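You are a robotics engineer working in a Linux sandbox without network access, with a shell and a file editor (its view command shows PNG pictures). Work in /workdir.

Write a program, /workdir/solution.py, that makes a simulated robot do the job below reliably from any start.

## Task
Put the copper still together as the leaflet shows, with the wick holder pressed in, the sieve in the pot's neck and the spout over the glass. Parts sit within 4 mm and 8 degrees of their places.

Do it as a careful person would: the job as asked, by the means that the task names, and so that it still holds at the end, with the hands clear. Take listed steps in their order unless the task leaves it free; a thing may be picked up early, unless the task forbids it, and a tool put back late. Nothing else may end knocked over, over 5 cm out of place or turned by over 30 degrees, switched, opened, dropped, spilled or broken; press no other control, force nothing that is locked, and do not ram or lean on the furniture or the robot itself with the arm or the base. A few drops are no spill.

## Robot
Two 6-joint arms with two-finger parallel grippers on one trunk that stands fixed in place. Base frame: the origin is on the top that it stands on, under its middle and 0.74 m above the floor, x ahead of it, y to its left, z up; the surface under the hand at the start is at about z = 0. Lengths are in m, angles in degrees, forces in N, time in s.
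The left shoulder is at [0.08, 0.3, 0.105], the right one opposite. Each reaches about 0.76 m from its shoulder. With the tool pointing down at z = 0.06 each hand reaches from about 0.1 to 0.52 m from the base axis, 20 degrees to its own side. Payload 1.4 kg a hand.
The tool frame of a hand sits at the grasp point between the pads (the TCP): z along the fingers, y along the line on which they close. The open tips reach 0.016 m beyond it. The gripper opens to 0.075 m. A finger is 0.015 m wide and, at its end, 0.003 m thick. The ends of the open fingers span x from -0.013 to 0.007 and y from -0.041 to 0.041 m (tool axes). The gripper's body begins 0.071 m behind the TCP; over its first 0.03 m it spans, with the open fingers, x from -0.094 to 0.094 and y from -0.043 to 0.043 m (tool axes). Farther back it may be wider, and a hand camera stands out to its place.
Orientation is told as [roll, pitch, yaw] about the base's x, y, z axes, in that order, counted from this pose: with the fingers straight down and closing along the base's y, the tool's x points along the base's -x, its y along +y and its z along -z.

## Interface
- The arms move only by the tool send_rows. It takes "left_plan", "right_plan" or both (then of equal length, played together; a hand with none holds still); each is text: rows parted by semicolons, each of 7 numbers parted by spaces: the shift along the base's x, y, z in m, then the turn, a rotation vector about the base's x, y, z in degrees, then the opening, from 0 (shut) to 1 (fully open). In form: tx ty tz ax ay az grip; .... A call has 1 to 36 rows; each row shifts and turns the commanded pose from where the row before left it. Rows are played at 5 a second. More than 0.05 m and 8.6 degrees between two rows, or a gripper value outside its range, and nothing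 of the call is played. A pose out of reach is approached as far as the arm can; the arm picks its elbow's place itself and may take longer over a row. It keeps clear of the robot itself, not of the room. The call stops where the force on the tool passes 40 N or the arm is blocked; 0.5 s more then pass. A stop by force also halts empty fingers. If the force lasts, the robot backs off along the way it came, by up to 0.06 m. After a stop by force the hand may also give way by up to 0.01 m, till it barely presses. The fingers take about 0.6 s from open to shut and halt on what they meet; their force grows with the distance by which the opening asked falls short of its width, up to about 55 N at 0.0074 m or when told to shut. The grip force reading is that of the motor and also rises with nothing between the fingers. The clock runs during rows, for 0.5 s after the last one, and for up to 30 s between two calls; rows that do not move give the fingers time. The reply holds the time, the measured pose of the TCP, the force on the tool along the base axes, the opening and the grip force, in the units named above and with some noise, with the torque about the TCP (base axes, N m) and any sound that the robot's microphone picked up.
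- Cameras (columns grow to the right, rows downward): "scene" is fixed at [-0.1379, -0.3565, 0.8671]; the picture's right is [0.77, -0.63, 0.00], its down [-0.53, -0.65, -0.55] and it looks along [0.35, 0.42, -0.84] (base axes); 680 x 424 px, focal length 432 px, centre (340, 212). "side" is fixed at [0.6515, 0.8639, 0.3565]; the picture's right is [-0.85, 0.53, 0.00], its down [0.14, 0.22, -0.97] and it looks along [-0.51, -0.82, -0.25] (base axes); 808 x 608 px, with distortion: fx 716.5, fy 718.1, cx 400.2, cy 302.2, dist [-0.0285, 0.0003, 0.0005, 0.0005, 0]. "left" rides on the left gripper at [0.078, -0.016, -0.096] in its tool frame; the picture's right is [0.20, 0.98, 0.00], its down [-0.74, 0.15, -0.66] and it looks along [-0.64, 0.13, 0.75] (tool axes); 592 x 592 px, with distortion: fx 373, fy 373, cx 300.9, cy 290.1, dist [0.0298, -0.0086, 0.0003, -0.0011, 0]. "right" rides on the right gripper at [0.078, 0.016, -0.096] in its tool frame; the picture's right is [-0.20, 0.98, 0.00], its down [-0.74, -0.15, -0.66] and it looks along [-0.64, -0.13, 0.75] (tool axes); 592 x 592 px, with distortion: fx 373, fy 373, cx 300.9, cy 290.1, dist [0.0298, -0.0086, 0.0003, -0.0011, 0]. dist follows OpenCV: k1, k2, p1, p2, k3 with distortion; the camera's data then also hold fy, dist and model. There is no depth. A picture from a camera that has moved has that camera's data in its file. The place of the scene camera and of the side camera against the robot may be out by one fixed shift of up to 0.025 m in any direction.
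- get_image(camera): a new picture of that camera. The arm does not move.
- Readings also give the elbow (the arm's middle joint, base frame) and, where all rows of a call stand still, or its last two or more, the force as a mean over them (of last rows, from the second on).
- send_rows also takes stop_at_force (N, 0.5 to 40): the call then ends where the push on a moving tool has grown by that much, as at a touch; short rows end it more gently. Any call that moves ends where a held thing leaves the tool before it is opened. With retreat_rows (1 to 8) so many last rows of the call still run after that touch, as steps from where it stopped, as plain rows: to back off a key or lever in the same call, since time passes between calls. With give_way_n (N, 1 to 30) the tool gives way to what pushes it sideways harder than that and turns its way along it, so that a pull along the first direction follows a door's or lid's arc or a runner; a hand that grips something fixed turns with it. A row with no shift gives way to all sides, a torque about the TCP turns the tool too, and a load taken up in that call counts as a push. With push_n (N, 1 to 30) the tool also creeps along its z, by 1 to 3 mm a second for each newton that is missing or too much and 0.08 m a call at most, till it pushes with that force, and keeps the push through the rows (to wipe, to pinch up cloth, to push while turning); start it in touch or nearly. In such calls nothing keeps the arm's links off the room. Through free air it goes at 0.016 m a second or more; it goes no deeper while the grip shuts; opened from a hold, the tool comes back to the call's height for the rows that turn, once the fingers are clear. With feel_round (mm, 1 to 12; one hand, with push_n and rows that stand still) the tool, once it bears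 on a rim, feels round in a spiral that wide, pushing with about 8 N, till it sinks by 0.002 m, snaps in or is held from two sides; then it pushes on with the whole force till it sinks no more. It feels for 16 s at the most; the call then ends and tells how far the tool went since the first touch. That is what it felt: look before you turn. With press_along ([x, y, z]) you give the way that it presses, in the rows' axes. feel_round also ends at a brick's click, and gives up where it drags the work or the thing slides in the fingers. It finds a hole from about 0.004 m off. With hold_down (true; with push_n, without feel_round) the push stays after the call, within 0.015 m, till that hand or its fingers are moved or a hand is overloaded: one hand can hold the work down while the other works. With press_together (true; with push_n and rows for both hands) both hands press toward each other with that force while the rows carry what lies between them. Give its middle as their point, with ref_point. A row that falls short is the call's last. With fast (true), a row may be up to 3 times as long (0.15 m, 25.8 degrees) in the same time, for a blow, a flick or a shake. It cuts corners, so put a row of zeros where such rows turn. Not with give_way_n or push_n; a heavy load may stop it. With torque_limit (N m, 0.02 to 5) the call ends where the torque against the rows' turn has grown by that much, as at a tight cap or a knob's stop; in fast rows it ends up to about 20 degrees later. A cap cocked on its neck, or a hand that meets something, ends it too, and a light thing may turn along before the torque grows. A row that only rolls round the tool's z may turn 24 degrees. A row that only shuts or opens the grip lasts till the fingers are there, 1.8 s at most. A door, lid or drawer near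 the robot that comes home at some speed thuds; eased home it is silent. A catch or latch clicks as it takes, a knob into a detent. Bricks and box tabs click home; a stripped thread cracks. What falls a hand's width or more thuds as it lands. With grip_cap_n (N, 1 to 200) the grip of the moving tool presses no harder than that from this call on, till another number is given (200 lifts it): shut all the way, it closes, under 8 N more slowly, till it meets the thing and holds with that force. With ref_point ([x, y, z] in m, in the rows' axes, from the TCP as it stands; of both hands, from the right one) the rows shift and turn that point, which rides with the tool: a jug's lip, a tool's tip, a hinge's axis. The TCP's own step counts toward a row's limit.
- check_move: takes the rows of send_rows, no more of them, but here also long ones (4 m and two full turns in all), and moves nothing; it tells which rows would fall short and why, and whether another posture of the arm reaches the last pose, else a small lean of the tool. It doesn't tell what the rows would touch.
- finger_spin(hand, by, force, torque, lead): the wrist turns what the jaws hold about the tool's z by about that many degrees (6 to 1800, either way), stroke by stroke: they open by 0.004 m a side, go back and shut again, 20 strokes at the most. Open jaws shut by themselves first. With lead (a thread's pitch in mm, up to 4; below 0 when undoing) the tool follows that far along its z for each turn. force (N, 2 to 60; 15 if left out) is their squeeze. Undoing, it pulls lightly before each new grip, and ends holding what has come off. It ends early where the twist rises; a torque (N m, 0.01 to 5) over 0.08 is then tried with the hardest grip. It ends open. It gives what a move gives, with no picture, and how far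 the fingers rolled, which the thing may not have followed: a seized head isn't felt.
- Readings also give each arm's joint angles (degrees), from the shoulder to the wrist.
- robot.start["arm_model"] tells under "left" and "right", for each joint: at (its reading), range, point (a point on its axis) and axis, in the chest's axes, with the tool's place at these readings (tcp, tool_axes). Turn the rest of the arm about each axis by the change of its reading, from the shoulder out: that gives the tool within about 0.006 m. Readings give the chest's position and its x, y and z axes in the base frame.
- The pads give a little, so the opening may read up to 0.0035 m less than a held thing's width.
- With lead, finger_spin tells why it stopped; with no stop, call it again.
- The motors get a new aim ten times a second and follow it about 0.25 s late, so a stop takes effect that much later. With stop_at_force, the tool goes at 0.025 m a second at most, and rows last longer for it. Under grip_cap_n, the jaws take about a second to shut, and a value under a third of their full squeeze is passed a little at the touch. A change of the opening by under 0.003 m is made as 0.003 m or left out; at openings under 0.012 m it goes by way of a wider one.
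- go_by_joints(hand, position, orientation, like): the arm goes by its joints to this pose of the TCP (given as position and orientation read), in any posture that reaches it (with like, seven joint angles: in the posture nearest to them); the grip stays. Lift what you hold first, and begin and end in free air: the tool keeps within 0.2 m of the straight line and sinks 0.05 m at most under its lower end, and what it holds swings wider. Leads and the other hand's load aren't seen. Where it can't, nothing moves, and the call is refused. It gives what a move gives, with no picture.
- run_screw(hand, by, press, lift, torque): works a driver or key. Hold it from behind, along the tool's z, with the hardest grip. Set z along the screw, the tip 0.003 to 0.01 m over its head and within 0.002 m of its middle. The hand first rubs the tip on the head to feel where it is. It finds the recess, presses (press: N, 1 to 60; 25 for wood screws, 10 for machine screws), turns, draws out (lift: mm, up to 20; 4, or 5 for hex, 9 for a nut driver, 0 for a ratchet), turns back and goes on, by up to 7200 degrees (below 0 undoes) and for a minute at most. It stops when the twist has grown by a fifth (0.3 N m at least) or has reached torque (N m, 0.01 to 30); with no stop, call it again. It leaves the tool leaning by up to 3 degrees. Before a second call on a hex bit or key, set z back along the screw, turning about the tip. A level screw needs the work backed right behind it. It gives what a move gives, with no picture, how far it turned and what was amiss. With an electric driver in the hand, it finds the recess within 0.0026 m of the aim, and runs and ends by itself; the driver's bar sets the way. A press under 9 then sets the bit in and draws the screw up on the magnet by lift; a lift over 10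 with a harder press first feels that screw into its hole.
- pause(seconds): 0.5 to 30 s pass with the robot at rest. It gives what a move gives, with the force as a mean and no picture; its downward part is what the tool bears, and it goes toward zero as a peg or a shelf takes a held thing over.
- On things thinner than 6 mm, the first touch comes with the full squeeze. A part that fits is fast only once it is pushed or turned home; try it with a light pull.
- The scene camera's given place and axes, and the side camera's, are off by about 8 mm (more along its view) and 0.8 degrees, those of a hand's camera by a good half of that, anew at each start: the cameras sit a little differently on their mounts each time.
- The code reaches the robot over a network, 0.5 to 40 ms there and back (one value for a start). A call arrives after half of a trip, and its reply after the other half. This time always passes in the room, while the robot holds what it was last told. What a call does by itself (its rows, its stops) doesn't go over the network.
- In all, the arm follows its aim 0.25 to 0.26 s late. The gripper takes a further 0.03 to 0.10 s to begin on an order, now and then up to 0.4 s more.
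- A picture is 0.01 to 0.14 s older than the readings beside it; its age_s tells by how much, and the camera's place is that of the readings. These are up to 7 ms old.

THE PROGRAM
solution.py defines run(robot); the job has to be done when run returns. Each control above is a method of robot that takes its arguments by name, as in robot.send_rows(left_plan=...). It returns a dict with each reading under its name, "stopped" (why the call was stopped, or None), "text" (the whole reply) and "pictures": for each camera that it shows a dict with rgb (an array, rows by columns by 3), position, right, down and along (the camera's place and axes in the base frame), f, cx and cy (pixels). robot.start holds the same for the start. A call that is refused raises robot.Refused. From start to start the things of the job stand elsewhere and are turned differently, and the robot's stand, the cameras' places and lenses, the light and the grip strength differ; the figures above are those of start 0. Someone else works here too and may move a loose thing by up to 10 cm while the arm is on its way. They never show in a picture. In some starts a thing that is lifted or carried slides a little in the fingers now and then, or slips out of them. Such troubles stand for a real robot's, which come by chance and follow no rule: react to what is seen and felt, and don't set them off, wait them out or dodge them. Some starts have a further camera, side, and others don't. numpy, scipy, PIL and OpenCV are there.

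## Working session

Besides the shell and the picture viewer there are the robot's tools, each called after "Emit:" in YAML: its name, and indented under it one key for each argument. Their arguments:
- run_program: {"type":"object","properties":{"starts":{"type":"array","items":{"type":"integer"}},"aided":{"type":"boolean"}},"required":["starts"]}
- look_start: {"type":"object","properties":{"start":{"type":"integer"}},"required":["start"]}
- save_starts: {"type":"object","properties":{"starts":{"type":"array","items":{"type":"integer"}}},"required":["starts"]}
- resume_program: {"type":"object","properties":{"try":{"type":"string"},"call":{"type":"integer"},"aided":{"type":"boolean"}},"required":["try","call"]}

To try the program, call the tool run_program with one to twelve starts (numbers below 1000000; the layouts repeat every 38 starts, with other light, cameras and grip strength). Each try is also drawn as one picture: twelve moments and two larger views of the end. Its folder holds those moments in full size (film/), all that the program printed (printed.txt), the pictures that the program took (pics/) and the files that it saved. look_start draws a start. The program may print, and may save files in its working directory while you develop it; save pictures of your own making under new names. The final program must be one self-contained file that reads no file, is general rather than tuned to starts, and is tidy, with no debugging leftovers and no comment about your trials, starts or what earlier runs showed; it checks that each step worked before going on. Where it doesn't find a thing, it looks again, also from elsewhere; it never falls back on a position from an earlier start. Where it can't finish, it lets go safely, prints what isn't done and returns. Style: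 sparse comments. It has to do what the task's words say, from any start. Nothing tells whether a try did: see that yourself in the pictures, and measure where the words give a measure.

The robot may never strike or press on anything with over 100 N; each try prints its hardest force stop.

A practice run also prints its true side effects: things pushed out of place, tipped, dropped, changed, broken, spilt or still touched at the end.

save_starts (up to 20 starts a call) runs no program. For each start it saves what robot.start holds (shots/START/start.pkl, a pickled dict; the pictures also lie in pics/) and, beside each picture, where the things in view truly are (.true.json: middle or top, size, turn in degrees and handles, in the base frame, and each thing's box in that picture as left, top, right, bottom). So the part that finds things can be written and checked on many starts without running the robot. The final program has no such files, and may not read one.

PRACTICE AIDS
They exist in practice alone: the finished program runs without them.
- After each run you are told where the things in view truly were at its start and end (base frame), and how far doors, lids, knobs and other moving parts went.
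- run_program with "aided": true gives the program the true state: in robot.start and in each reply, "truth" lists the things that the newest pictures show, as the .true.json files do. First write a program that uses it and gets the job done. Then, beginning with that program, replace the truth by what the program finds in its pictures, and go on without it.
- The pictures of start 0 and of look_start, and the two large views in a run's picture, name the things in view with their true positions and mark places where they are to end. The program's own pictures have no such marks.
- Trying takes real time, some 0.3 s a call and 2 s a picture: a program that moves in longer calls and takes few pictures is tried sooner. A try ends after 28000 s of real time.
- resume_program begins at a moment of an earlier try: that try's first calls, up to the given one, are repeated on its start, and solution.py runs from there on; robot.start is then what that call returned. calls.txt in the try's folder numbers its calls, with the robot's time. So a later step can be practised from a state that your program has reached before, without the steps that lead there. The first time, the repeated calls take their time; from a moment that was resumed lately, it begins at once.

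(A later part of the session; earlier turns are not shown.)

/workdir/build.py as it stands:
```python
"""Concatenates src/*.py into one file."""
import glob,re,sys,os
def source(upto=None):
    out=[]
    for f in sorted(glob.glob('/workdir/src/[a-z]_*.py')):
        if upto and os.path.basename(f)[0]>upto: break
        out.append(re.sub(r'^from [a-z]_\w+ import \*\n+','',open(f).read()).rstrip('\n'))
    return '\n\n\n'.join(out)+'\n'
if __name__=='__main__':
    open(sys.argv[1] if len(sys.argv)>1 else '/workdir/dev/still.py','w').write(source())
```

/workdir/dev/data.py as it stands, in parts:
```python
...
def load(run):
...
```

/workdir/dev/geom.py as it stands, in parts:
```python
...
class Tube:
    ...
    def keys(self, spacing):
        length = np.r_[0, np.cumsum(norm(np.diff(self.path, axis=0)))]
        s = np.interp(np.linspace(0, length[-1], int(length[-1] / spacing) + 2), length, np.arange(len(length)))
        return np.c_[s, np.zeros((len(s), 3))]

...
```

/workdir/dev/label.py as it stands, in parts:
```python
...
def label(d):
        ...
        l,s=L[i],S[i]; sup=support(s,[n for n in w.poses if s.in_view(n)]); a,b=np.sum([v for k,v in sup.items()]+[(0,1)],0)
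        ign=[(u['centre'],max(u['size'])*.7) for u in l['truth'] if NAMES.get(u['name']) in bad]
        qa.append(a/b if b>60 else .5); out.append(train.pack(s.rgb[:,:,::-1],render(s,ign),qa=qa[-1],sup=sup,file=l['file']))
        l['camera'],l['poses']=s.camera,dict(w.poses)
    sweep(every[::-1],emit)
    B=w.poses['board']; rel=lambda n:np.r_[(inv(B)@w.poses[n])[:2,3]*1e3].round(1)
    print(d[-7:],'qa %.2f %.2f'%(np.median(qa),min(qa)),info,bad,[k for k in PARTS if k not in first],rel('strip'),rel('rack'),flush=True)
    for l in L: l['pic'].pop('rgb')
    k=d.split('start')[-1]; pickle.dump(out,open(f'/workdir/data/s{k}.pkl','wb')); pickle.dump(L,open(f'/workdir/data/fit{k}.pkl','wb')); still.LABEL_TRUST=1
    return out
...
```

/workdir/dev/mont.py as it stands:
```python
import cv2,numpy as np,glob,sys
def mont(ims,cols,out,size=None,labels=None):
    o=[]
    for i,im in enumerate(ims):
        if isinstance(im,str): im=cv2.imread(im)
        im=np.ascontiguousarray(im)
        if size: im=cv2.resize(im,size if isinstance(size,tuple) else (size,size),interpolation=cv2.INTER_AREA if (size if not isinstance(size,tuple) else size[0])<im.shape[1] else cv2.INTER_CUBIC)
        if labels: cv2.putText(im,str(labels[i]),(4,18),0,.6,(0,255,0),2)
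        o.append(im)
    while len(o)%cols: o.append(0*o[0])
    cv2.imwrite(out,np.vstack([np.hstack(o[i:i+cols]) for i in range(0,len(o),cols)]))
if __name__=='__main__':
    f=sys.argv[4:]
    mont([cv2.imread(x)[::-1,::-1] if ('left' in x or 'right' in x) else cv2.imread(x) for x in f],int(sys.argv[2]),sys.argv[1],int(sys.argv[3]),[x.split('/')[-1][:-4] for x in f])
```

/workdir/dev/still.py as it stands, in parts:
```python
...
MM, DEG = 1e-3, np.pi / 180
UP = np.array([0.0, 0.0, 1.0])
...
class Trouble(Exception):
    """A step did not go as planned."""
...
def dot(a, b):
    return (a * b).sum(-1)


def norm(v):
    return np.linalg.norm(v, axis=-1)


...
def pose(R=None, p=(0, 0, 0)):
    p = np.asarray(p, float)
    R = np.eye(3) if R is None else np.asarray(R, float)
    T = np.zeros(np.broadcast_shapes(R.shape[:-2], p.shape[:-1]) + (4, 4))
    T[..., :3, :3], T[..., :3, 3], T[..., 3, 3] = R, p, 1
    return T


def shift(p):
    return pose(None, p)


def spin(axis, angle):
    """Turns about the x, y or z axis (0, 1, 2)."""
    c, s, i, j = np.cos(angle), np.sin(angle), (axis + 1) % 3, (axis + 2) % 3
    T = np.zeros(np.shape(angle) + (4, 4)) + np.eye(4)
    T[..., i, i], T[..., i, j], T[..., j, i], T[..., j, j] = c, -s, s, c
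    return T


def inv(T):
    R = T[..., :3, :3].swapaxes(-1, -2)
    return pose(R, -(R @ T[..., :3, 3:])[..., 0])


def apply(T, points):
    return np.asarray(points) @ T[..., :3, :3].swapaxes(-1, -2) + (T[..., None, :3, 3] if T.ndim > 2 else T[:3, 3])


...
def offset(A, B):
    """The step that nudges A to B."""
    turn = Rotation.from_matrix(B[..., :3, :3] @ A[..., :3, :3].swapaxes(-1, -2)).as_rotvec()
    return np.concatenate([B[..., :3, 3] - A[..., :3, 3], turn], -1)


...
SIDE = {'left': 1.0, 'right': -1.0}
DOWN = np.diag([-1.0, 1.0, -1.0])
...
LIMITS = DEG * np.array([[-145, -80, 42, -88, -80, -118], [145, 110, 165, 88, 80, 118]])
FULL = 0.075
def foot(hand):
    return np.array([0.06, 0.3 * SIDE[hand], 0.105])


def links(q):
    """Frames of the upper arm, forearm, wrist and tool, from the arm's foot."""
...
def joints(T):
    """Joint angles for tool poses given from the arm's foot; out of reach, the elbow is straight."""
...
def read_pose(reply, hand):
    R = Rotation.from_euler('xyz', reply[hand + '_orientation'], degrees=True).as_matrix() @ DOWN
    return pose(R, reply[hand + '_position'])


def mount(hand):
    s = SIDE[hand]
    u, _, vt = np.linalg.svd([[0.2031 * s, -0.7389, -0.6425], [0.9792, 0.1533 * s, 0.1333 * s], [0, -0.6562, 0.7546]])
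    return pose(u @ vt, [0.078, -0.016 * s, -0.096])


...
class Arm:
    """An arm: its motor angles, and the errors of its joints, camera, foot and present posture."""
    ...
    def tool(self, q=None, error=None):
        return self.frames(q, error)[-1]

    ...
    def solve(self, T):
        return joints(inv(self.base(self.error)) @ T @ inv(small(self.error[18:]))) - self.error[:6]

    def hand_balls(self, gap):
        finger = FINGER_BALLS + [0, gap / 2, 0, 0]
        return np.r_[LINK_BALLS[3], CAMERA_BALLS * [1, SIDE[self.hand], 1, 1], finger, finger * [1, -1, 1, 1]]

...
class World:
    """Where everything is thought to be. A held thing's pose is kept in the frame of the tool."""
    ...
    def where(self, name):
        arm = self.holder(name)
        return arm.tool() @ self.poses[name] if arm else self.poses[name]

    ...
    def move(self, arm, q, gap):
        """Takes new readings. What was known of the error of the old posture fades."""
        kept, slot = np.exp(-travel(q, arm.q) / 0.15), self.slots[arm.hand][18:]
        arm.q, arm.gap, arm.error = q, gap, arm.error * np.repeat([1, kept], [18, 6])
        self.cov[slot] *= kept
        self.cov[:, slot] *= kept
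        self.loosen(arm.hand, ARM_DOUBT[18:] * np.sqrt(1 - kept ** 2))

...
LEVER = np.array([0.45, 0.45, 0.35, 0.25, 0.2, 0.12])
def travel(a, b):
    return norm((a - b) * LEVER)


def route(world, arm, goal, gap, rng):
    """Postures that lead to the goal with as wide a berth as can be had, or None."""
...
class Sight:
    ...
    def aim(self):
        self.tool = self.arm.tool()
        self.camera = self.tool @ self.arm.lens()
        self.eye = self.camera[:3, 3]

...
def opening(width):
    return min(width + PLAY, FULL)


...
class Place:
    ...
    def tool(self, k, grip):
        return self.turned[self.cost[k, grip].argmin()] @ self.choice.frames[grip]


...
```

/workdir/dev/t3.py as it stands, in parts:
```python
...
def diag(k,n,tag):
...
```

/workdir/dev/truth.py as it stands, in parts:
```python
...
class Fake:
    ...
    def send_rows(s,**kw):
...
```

View /workdir/tmp/a.jpg

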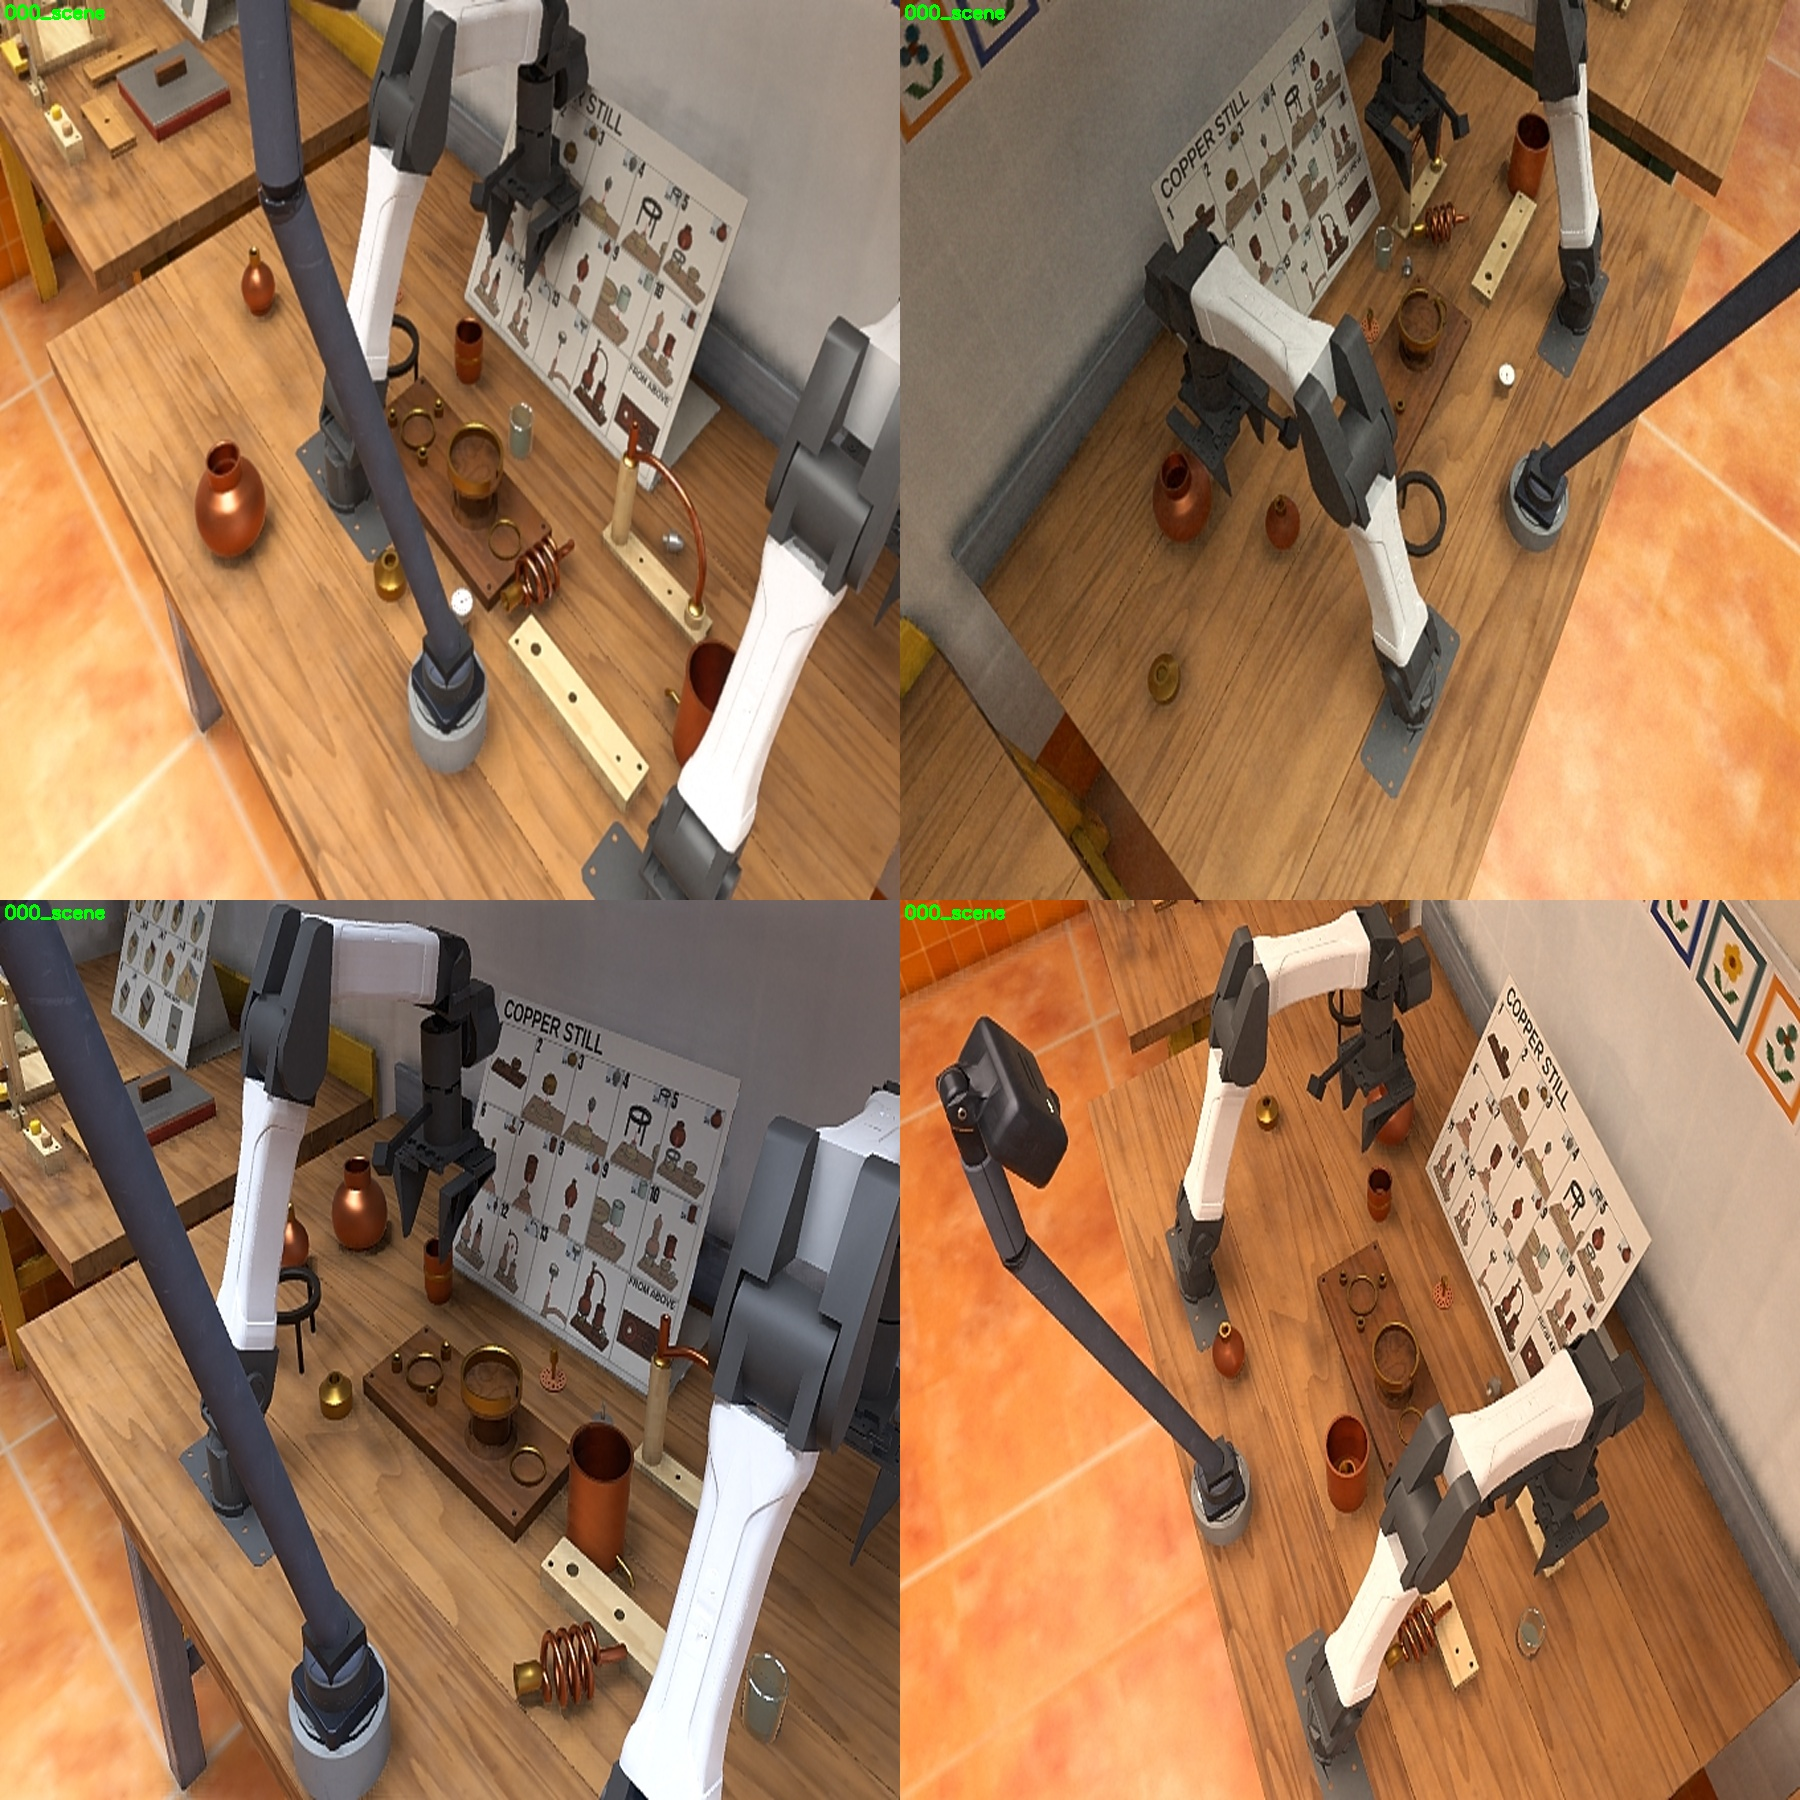

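```bash
cd /workdir/dev; cat > q2.py <<'E'
from label import *
import mont
c=[]
for k in range(38,76):
    if k==51: continue
    L=pickle.load(open(f'/workdir/data/fit{k}.pkl','rb')); w=World()
    for i,l in enumerate(L):
        o='left' if l['hand']=='right' else 'right'; es=[m['err'] for m in L if m['hand']==o]
        a=w.arms[o]; a.error=es[-1]*np.repeat([1,0],[18,6]); T=a.tool(l['q'][o]); v=apply(inv(l['camera'])@T,[[.02,0,-.08]])[0]
        if v[2]>0 and abs(v[0]/v[2])<.55 and -.6<v[1]/v[2]<-.12: c.append((norm(v),k,i,T,l['gap'][o],o,l))
c.sort(key=lambda x:x[0]); print([(round(x[0],2),x[1],x[2]) for x in c[:12]]); ims=[]
for d,k,i,T,gap,o,l in c[:8]:
    im=cv2.imread(l['file']); p=l['pic']; K=np.array([[p['f'],0,p['cx']],[0,p['fy'],p['cy']],[0,0,1]]); im=cv2.undistort(im,K,np.array(p['dist']))
    b=Arm(o).hand_balls(gap)[:18]; v=apply(inv(l['camera'])@T,b[:,:3]); px=v[:,:2]/v[:,2:]*p['f']+[p['cx'],p['cy']]; r=b[:,3]/v[:,2]*p['f']
    mid=px.mean(0); R=.15/d*p['f']; s=230/R; M=np.c_[np.eye(2)*s,230-s*mid]; im=cv2.warpAffine(im,M,(460,460),flags=cv2.INTER_CUBIC); im=(255*(im/255)**.6).astype('u1')
    for q,rr in zip(px,r): cv2.circle(im,tuple(np.rint(230+s*(q-mid)).astype(int)),int(rr*s),(0,255,0),1)
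    ims.append(im[::-1,::-1])
mont.mont(ims,4,'/workdir/tmp/a.jpg',(460,460),['']*8)
E
python3 q2.py; cat ../tmp/train2.log
```

```text
[]
1498 pictures 163466 weights
500 0.06 0.9870
1000 0.11 0.9685Traceback (most recent call last):
  File "/workdir/dev/q2.py", line 18, in <module>
    mont.mont(ims,4,'/workdir/tmp/a.jpg',(460,460),['']*8)
    ~~~~~~~~~^^^^^^^^^^^^^^^^^^^^^^^^^^^^^^^^^^^^^^^^^^^^^
  File "/workdir/dev/mont.py", line 11, in mont
    cv2.imwrite(out,np.vstack([np.hstack(o[i:i+cols]) for i in range(0,len(o),cols)]))
                    ~~~~~~~~~^^^^^^^^^^^^^^^^^^^^^^^^^^^^^^^^^^^^^^^^^^^^^^^^^^^^^^^^
    return _nx.concatenate(arrs, 0, dtype=dtype, casting=casting)
           ~~~~~~~~~~~~~~~^^^^^^^^^^^^^^^^^^^^^^^^^^^^^^^^^^^^^^^
ValueError: need at least one array to concatenate
```

```bash
cd /workdir/dev; cat > q2.py <<'E'
from label import *
import mont
c=[]
for k in range(38):
    S=pickle.load(open(f'/workdir/shots/{k}/start.pkl','rb'))
    for cam in('side','scene'):
        p=S['pictures'].get(cam)
        if p is None: continue
        C=pose(np.c_[p['right'],p['down'],p['along']],p['position'])
        for o in SIDE:
            T=read_pose(S,o); v=apply(inv(C)@T,[[.02,0,-.08]])[0]; h,w_=p['rgb'].shape[:2]
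            if v[2]>0 and abs(v[0]/v[2]*p['f'])<w_/2-90 and abs(v[1]/v[2]*p['f'])<h/2-70: c.append((v[2]/p['f'],k,C,T,o,p,v[2]))
c.sort(key=lambda x:x[0]); print([(round(x[0]*1e3,2),x[1]) for x in c[:12]]); ims=[]
for _,k,C,T,o,p,d in c[:8]:
    im=p['rgb'][:,:,::-1].copy()
    b=Arm(o).hand_balls(.075); v=apply(inv(C)@T,b[:,:3]); px=v[:,:2]/v[:,2:]*p['f']+[p['cx'],p['cy']]; r=b[:,3]/v[:,2]*p['f']
    mid=px[:18].mean(0)*.7+px[18:].mean(0)*.3; R=.135/d*p['f']; s=240/R; M=np.c_[np.eye(2)*s,240-s*mid]; im=cv2.warpAffine(im,M,(480,480),flags=cv2.INTER_CUBIC); im=(255*(im/255)**.6).astype('u1')
    for j,(q,rr) in enumerate(zip(px,r)):
        if j in(2,4,11,13,17,18,20,41,43): cv2.circle(im,tuple(np.rint(240+s*(q-mid)).astype(int)),int(rr*s),(0,255,0),1)
    ims.append(im)
mont.mont(ims,4,'/workdir/tmp/a.jpg',(480,480),['']*8)
E
python3 q2.py
```

```text
[(np.float64(0.9), 0), (np.float64(0.9), 17), (np.float64(0.94), 20), (np.float64(0.98), 25), (np.float64(1.0), 37), (np.float64(1.01), 19), (np.float64(1.02), 3), (np.float64(1.04), 35), (np.float64(1.06), 32), (np.float64(1.08), 33), (np.float64(1.18), 6), (np.float64(1.18), 1)]
```

View /workdir/tmp/a.jpg

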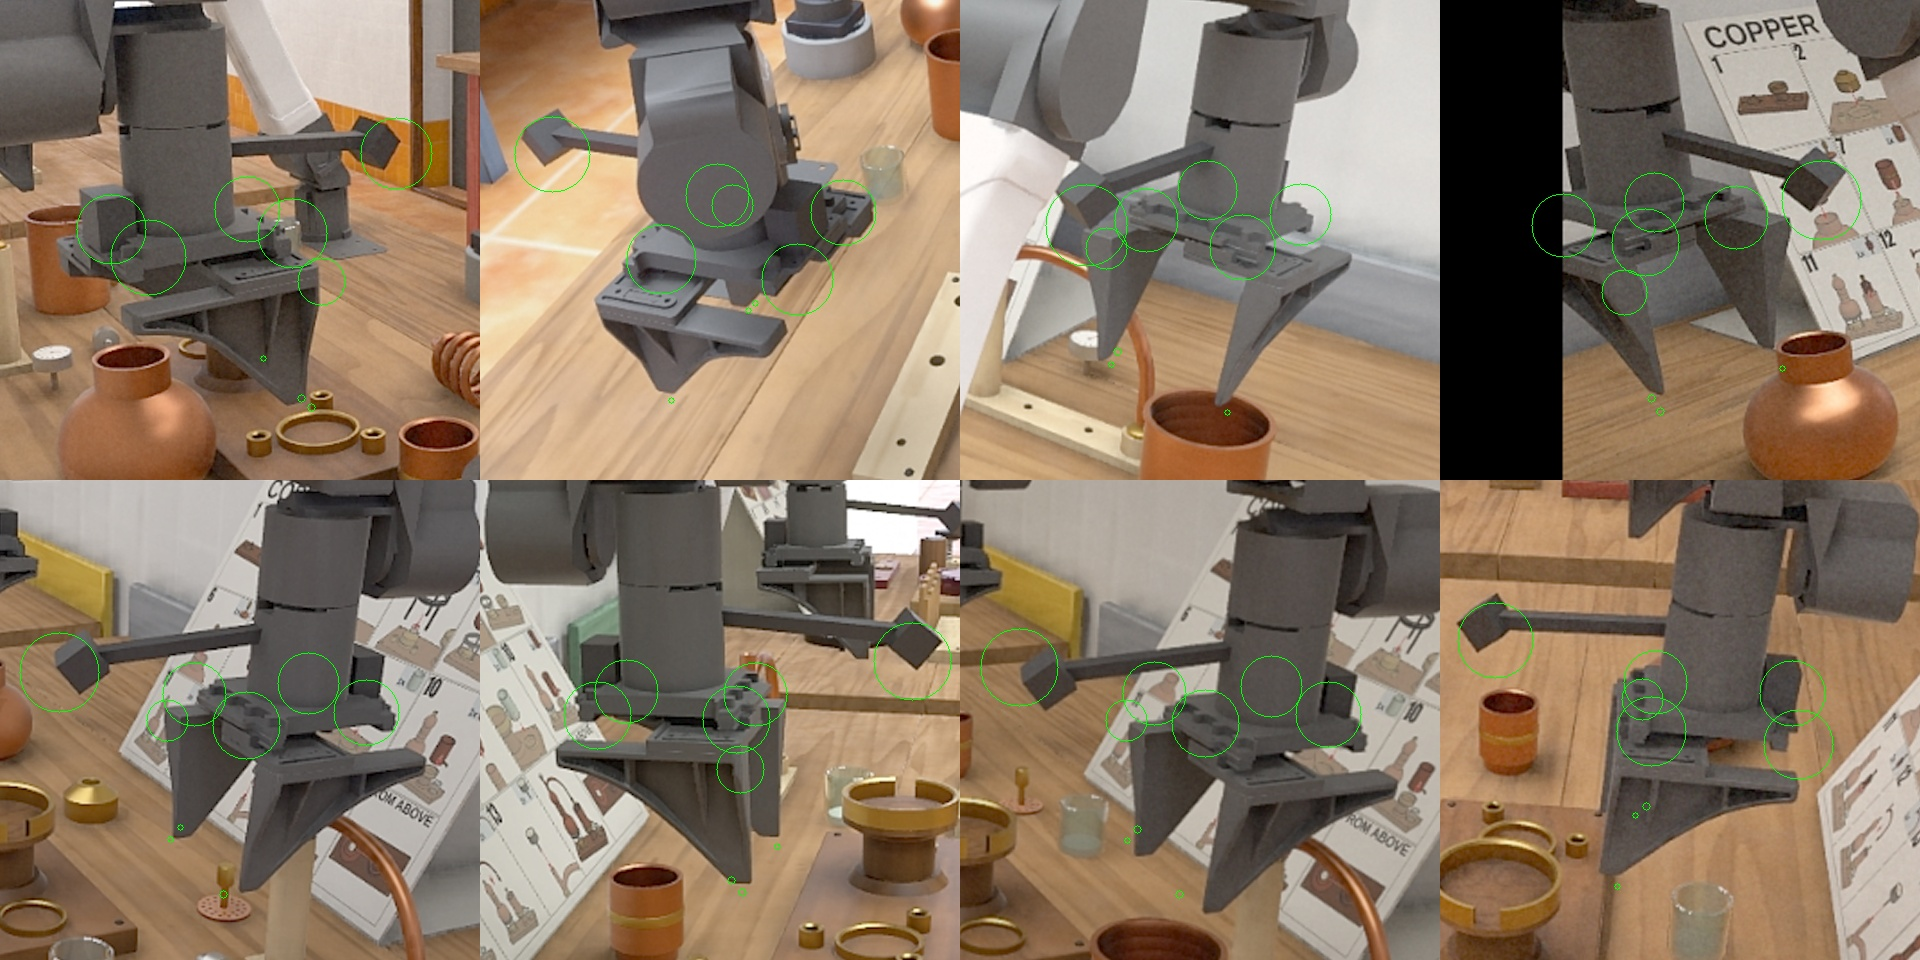

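```bash
cd /workdir/dev; cat ../solution.py; python3 - <<'E'
from label import *
for k in (0,5,17,30):
    S=pickle.load(open(f'/workdir/shots/{k}/start.pkl','rb'))
    for h in SIDE:
        p=S['pictures'][h]; C=pose(np.c_[p['right'],p['down'],p['along']],p['position']); print(k,h,offset(mount(h),inv(read_pose(S,h))@C)/[MM,MM,MM,DEG,DEG,DEG],p['f'],p['cx'],p['cy'],p['rgb'].shape)
print({k:v for k,v in p.items() if k!='rgb'})
L=pickle.load(open('/workdir/data/fit44.pkl','rb')); o=[]
for l in L:
    p=l['pic'];h=l['hand']; C=pose(np.c_[p['right'],p['down'],p['along']],p['position']); o.append(offset(shift(foot(h))@links(l['q'][h])[-1]@mount(h),C)/[MM,MM,MM,DEG,DEG,DEG])
print(np.abs(o).max(0),np.std(o,0)); print(S.keys())
E
cat ../runs/011_start44/calls.txt | sed -n 5,12p | cut -c1-200; cat ../tmp/train2.log
```

```text
import sys; sys.path.insert(0,'/workdir/dev')
import os; os.environ["OPENBLAS_NUM_THREADS"]="1"
from collect import *
import os
def run(robot):
    log=[]; t0=time.time()
    def pic(d,a,tag):
        r=robot.get_image(camera=a.hand); p=r['pictures'][a.hand]
        log.append(dict(hand=a.hand,tag=tag,q={h:b.q.copy() for h,b in d.world.arms.items()},gap={h:b.gap for h,b in d.world.arms.items()},
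                        aim=d.aimed(a),truth=r.get('truth'),pic={k:v for k,v in p.items() if k!='rgb'},t=time.time()-t0))
        pickle.dump(log,open('log.pkl','wb'))
        return r.get('truth')
    collect(robot,int(os.getcwd().split('start')[-1]),pic,robot.start['truth'],n_survey=12)
    print(len(log),'pictures',round(time.time()-t0),'s', time.strftime('%H:%M:%S'))
0 left [ 0.25 -1.15 -0.58 -0.05 -0.07 -0.05] 373.0 300.9 290.1 (592, 592, 3)
0 right [ 0.13 -0.26  0.03 -0.02 -0.01  0.01] 373.0 300.9 290.1 (592, 592, 3)
5 left [ 0.3   0.36 -0.86 -0.09  0.06  0.  ] 373.0 300.9 290.1 (592, 592, 3)
5 right [ 0.79  0.3   0.49 -0.08 -0.02 -0.03] 373.0 300.9 290.1 (592, 592, 3)
17 left [-0.22  0.45 -0.69 -0.08  0.02  0.05] 373.0 300.9 290.1 (592, 592, 3)
17 right [-0.14  0.69  0.15 -0.06  0.03 -0.04] 373.0 300.9 290.1 (592, 592, 3)
30 left [ 0.37  0.62 -0.95 -0.01  0.02  0.11] 373.0 300.9 290.1 (592, 592, 3)
30 right [ 0.34  0.7   0.55  0.01 -0.03  0.02] 373.0 300.9 290.1 (592, 592, 3)
{'position': array([ 0.32, -0.28,  0.22]), 'right': array([0.21, 0.98, 0.01]), 'down': array([ 0.75, -0.16,  0.64]), 'along': array([ 0.63, -0.13, -0.77]), 'f': 373.0, 'cx': 300.9, 'cy': 290.1, 'fy': 373.0, 'dist': array([ 0.03, -0.01,  0.  , -0.  ,  0.  ]), 'model': 'radial', 'age_s': 0.039}
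[1.12 0.82 0.76 0.14 0.08 0.12] [0.25 0.37 0.41 0.03 0.04 0.04]
dict_keys(['stopped', 'text', 't', 'left_position', 'left_orientation', 'left_contact_force', 'left_ft_torque', 'left_finger_gap', 'left_grasp_force', 'left_joint angles', 'left_elbow', 'right_position', 'right_orientation', 'right_contact_force', 'right_ft_torque', 'right_finger_gap', 'right_grasp_force', 'right_joint angles', 'right_elbow', 'chest position', 'chest axes', 'pictures', 'arm_model'])
5 12.4 s send_rows
6 12.4 s get_image
7 14.4 s send_rows
8 14.4 s get_image
9 20.3 s send_rows
10 20.3 s get_image
11 25.1 s send_rows
12 25.1 s get_image
1498 pictures 163466 weights
500 0.06 0.9870
1000 0.11 0.9685
```

```bash
cd /workdir; cat > src/e_motion.py <<'E'
from d_world import *


# ---------------------------------------------------------------- moving

REST = DEG * np.array([0, 10, 70, 60, 0, 0])
BAND = DEG * np.array([0.25, 0.6, 0.45, 0.5, 0.5, 0.45])


class Friction:
    """How far each joint's aim has to lead it: a sag, and a dead band in the sense of its travel."""

    def __init__(self):
        self.terms = np.c_[0 * BAND, BAND]
        self.cov = np.tile(np.diag([0.5 * DEG, 0.15 * DEG]) ** 2, (6, 1, 1))

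    def lead(self, sense):
        return self.terms[:, 0] + self.terms[:, 1] * sense

    def learn(self, lead, step, distance):
        self.cov += np.diag([1.2 * DEG, 0.15 * DEG]) ** 2 * (distance + 0.003)
        h = np.c_[np.ones(6), np.sign(step)]
        spread = (self.cov @ h[..., None])[..., 0]
        gain = spread / (dot(spread, h) + (0.12 * DEG) ** 2)[:, None] * (abs(step) > 0.3 * DEG)[:, None]
        self.terms += gain * (lead - self.lead(np.sign(step)))[:, None]
        self.cov -= gain[:, :, None] * spread[:, None]


def ramp(start, end, pace):
    """Postures from start to end, one for each row, that speed up and slow down."""
    fine = links(np.linspace(start, end, 11))[-1]
    step = offset(fine[:-1], fine[1:])
    effort = 10 * max(norm(step[:, :3]).max() / 0.042, norm(step[:, 3:]).max() / (7.5 * DEG)) / pace
    rising = np.arange(int(np.ceil(effort + 1.34))) + 0.5
    speed = np.minimum(np.minimum(rising, rising[::-1]), 1.5)
    return start + np.cumsum(speed)[:, None] / speed.sum() * (end - start)


class Driver:
    """Sends rows to the robot and keeps the world's arms up to date."""

    def __init__(self, robot, world):
        self.robot, self.world, self.rng = robot, world, np.random.default_rng(0)
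        self.aim = {hand: read_pose(robot.start, hand) for hand in SIDE}
        self.opening = dict.fromkeys(SIDE, 1.0)
        self.friction = {hand: Friction() for hand in SIDE}
        self.read(robot.start)

    def read(self, reply):
        self.reply = reply
        for hand, arm in self.world.arms.items():
            self.world.move(arm, joints(shift(-foot(hand)) @ read_pose(reply, hand)), reply[hand + '_finger_gap'])

    def aimed(self, arm):
        return joints(shift(-foot(arm.hand)) @ self.aim[arm.hand])

    def play(self, arm, postures, gap=None, **options):
        """Plays one row for each posture. Returns why the arm stopped, or None."""
        hand = arm.hand
        if gap is not None:
            self.opening[hand] = float(np.clip(gap / FULL, 0, 1))
        aims = np.r_[[self.aim[hand]], shift(foot(hand)) @ links(np.array(postures))[-1]]
        steps = offset(aims[:-1], aims[1:]) / [1, 1, 1, DEG, DEG, DEG]
        for first in range(0, len(steps), 36):
            rows = [' '.join(f'{v:.6f}' for v in (*step, self.opening[hand])) for step in steps[first:first + 36]]
            reply = self.robot.send_rows(**{hand + '_plan': ';'.join(rows)}, **options)
            self.read(reply)
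            stopped = reply['stopped'] or ('out of reach' if 'out of reach' in reply['text'] else None)
            if stopped:
                self.aim[hand] = read_pose(reply, hand)
                return stopped
        self.aim[hand] = aims[-1]
        return None

    def glide(self, arm, postures, pace=1.0, gap=None, free=True):
        """Takes the joints through the postures, allowing for their friction, and learns about it if nothing is touched."""
        friction, origin = self.friction[arm.hand], arm.q
        rows, start, lead = [], origin, self.aimed(arm) - origin
        for end in postures:
            step = end - start
            lead = np.where(abs(step) > 0.05 * DEG, friction.lead(np.sign(step)), lead)
            rows += list(np.clip(ramp(start, end, pace) + lead, *LIMITS))
            start = end
        stopped = self.play(arm, rows, gap)
        if stopped:
            raise Trouble(f'the {arm.hand} arm was stopped: {stopped}')
        if free:
            friction.learn(rows[-1] - arm.q, step, travel(arm.q, origin))

    def go(self, arm, goal, gap=None):
        path = route(self.world, arm, goal, max(arm.gap, gap or 0), self.rng)
        if path is None:
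            raise Trouble(f'no free way for the {arm.hand} arm')
        self.glide(arm, path, 0.6 if arm.load else 0.9, gap)
E
python3 build.py
cat > dev/exp1.py <<'E'
from still import *
import pickle
def run(robot):
    w=World(); d=Driver(robot,w); log=[]
    for a in w.arms.values(): d.glide(a,[DEG*np.array([0,15,70,70,0,0]),REST])
    for hand,p,yaw,lean in (('left',(.33,.2,.21),-20,50),('left',(.33,.1,.3),-35,60),('left',(.33,.33,.2),10,40),('right',(.33,-.15,.25),20,65),('right',(.33,-.3,.2),0,45)):
        a=w.arms[hand]; T=shift(p)@spin(2,yaw*DEG)@spin(1,-lean*DEG)@pose(DOWN); g=a.solve(T); low=a.solve(shift(-.008*UP)@T); sense=np.sign(low-g)
        def rec(tag,goal): log.append((tag,p,(a.q-goal)/DEG,offset(a.tool(goal),a.tool())/[MM,MM,MM,DEG,DEG,DEG],d.friction[hand].terms/DEG,sense,(d.aimed(a)-a.q)/DEG))
        def down(tag): d.glide(a,[low],.07); rec(tag+' down',low)
        def up(): d.glide(a,[a.solve(shift(.015*UP)@T)],.3); d.glide(a,[g],.15); rec('first',g)
        d.glide(a,[a.solve(shift(.03*UP)@T)],.7); up()
        for k in range(4): d.glide(a,[g-sense*.6*DEG,g],.04); rec(f'A{k}',g)
        down('A'); up()
        for k in range(5): d.glide(a,[np.where(abs(g-a.q)*LEVER>.00025,g,a.q)],.04); rec(f'B{k}',g)
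        down('B'); up(); F=d.friction[hand]; c=g+F.terms[:,0]
        for k in range(3):
            amp=np.linspace(1,0,9)[:,None]*.9*DEG+F.terms[:,1]-.45*DEG; amp=np.maximum(amp,0)*(-1)**np.arange(9)[:,None]
            d.play(a,list(c+amp.repeat(2,0)*sense)+[c]); rec(f'C{k}',g); c=c-.8*(a.q-g)
        down('C')
        for b in (.006,.015,.045): q=a.solve(shift(-.008*UP)@T@shift(-b*UP)); d.glide(a,[q],.15); rec(f'back{b}',q)
        d.glide(a,[REST],.7)
    pickle.dump(log,open('log.pkl','wb'))
E
cat > solution.py <<'E'
import sys,os; sys.path.insert(0,'/workdir/dev'); os.environ["OPENBLAS_NUM_THREADS"]="1"
from exp1 import run
E
```

```text
(no output)
```

Emit:
run_program:
  starts: [38,39,41,43]
  aided: true

```text
start 38: the program ran to its end; ended at 251 s after 132 calls; force stops 0; side effects: none; picture: runs/014_start38/film.png
truly, at the start (base frame, m): spirit burner middle [0.197, 0.389, 0.015], turned 69.0 degrees; iron trivet middle [0.295, 0.432, 0.034], turned -178.0 degrees; copper pot middle [0.442, 0.19, 0.045], turned -54.0 degrees; herb sieve middle [0.469, 0.328, 0.019], turned -72.0 degrees; copper column middle [0.301, 0.331, 0.029], turned -139.0 degrees; copper onion dome middle [0.185, 0.478, 0.037], turned -72.0 degrees; small glass middle [0.142, -0.232, 0.02], turned -20.0 degrees; copper cooling pail middle [0.366, -0.214, 0.045], turned -148.0 degrees; copper coil middle [0.176, 0.186, 0.024], turned 177.0 degrees; swan neck pipe middle [0.47, -0.135, 0.077], turned -90.0 degrees; round thermometer middle [0.447, -0.002, 0.016], turned -55.0 degrees; wick holder middle [0.388, -0.062, 0.011], turned -98.0 degrees; leaflet middle [0.634, 0.145, 0.133], turned -91.0 degrees
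truly, at the end (base frame, m): spirit burner middle [0.197, 0.389, 0.015], turned 69.0 degrees; iron trivet middle [0.295, 0.432, 0.034], turned -178.0 degrees; copper pot middle [0.442, 0.19, 0.045], turned -54.0 degrees; herb sieve middle [0.469, 0.328, 0.019], turned -72.0 degrees; copper column middle [0.301, 0.331, 0.029], turned -139.0 degrees; copper onion dome middle [0.185, 0.478, 0.037], turned -72.0 degrees; small glass middle [0.142, -0.232, 0.02], turned -20.0 degrees; copper cooling pail middle [0.366, -0.214, 0.045], turned -148.0 degrees; copper coil middle [0.176, 0.186, 0.024], turned 177.0 degrees; swan neck pipe middle [0.47, -0.135, 0.077], turned -90.0 degrees; round thermometer middle [0.447, -0.002, 0.016], turned -55.0 degrees; wick holder middle [0.388, -0.062, 0.011], turned -98.0 degrees; leaflet middle [0.634, 0.145, 0.133], turned -91.0 degrees

start 39: the program ran to its end; ended at 246 s after 132 calls; force stops 0; side effects: none; picture: runs/014_start39/film.png
truly, at the start (base frame, m): spirit burner middle [0.286, 0.485, 0.015], turned 22.0 degrees; iron trivet middle [0.512, 0.549, 0.034], turned 121.0 degrees; copper pot middle [0.512, 0.359, 0.045], turned -76.0 degrees; herb sieve middle [0.477, 0.07, 0.019], turned -160.0 degrees; copper column middle [0.427, 0.242, 0.029], turned -14.0 degrees; copper onion dome middle [0.075, 0.16, 0.037], turned -127.0 degrees; small glass middle [0.389, -0.361, 0.02], turned 20.0 degrees; copper cooling pail middle [0.211, -0.063, 0.045], turned 47.0 degrees; copper coil middle [0.229, -0.283, 0.025], turned -87.0 degrees; swan neck pipe middle [0.47, -0.235, 0.077], turned -90.0 degrees; round thermometer middle [0.319, -0.18, 0.016], turned -151.0 degrees; wick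 holder middle [0.492, -0.086, 0.011], turned 11.0 degrees; leaflet middle [0.634, 0.045, 0.133], turned -91.0 degrees
truly, at the end (base frame, m): spirit burner middle [0.286, 0.485, 0.015], turned 22.0 degrees; iron trivet middle [0.512, 0.549, 0.034], turned 121.0 degrees; copper pot middle [0.512, 0.359, 0.045], turned -76.0 degrees; herb sieve middle [0.477, 0.07, 0.019], turned -160.0 degrees; copper column middle [0.427, 0.242, 0.029], turned -14.0 degrees; copper onion dome middle [0.075, 0.16, 0.037], turned -127.0 degrees; small glass middle [0.389, -0.361, 0.02], turned 20.0 degrees; copper cooling pail middle [0.211, -0.063, 0.045], turned 47.0 degrees; copper coil middle [0.229, -0.283, 0.025], turned -87.0 degrees; swan neck pipe middle [0.47, -0.235, 0.077], turned -90.0 degrees; round thermometer middle [0.319, -0.18, 0.016], turned -151.0 degrees; wick holder middle [0.492, -0.086, 0.011], turned 11.0 degrees; leaflet middle [0.634, 0.045, 0.133], turned -91.0 degrees

start 41: the program ran to its end; ended at 247 s after 132 calls; force stops 0; side effects: none; picture: runs/014_start41/film.png
truly, at the start (base frame, m): spirit burner middle [0.194, -0.119, 0.015], turned 178.0 degrees; iron trivet middle [0.165, 0.083, 0.034], turned -138.0 degrees; copper pot middle [0.349, 0.395, 0.045], turned -158.0 degrees; herb sieve middle [0.467, 0.107, 0.019], turned -21.0 degrees; copper column middle [0.434, 0.212, 0.029], turned 99.0 degrees; copper onion dome middle [0.316, 0.255, 0.037], turned -171.0 degrees; small glass middle [0.478, 0.004, 0.02], turned 172.0 degrees; copper cooling pail middle [0.375, -0.345, 0.045], turned -26.0 degrees; copper coil middle [0.279, -0.51, 0.024], turned 2.0 degrees; swan neck pipe middle [0.47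, -0.335, 0.077], turned -90.0 degrees; round thermometer middle [0.589, -0.317, 0.016], turned 22.0 degrees; wick holder middle [0.215, -0.252, 0.011], turned -2.0 degrees; leaflet middle [0.649, -0.05, 0.133], turned -90.0 degrees
truly, at the end (base frame, m): spirit burner middle [0.194, -0.119, 0.015], turned 178.0 degrees; iron trivet middle [0.165, 0.083, 0.034], turned -138.0 degrees; copper pot middle [0.349, 0.395, 0.045], turned -158.0 degrees; herb sieve middle [0.467, 0.107, 0.019], turned -21.0 degrees; copper column middle [0.434, 0.212, 0.029], turned 99.0 degrees; copper onion dome middle [0.316, 0.255, 0.037], turned -171.0 degrees; small glass middle [0.478, 0.004, 0.02], turned 172.0 degrees; copper cooling pail middle [0.375, -0.345, 0.045], turned -26.0 degrees; copper coil middle [0.279, -0.51, 0.024], turned 2.0 degrees; swan neck pipe middle [0.47, -0.335, 0.077], turned -90.0 degrees; round thermometer middle [0.589, -0.317, 0.016], turned 22.0 degrees; wick holder middle [0.215, -0.252, 0.011], turned -2.0 degrees; leaflet middle [0.649, -0.05, 0.133], turned -90.0 degrees

start 43: the program ran to its end; ended at 245 s after 132 calls; force stops 0; side effects: none; picture: runs/014_start43/film.png
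truly, at the start (base frame, m): spirit burner middle [0.425, 0.258, 0.015], turned -158.0 degrees; iron trivet middle [0.19, 0.322, 0.034], turned 109.0 degrees; copper pot middle [0.474, 0.095, 0.045], turned -10.0 degrees; herb sieve middle [0.438, -0.16, 0.019], turned 45.0 degrees; copper column middle [0.322, 0.158, 0.029], turned -168.0 degrees; copper onion dome middle [0.545, 0.284, 0.037], turned 8.0 degrees; small glass middle [0.204, -0.077, 0.02], turned -161.0 degrees; copper cooling pail middle [0.562, -0.397, 0.045], turned 28.0 degrees; copper coil middle [0.358, -0.288, 0.024], turned -56.0 degrees; swan neck pipe middle [0.47, -0.335, 0.077], turned -90.0 degrees; round thermometer middle [0.111, -0.106, 0.016], turned 24.0 degrees; wick holder middle [0.224, -0.409, 0.011], turned -152.0 degrees; leaflet middle [0.648, -0.055, 0.133], turned -89.0 degrees
truly, at the end (base frame, m): spirit burner middle [0.425, 0.258, 0.015], turned -158.0 degrees; iron trivet middle [0.19, 0.322, 0.034], turned 109.0 degrees; copper pot middle [0.474, 0.095, 0.045], turned -10.0 degrees; herb sieve middle [0.438, -0.16, 0.019], turned 45.0 degrees; copper column middle [0.322, 0.158, 0.029], turned -168.0 degrees; copper onion dome middle [0.545, 0.284, 0.037], turned 8.0 degrees; small glass middle [0.204, -0.077, 0.02], turned -161.0 degrees; copper cooling pail middle [0.562, -0.397, 0.045], turned 28.0 degrees; copper coil middle [0.358, -0.288, 0.024], turned -56.0 degrees; swan neck pipe middle [0.47, -0.335, 0.077], turned -90.0 degrees; round thermometer middle [0.111, -0.106, 0.016], turned 24.0 degrees; wick holder middle [0.224, -0.409, 0.011], turned -152.0 degrees; leaflet middle [0.648, -0.055, 0.133], turned -89.0 degrees
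```

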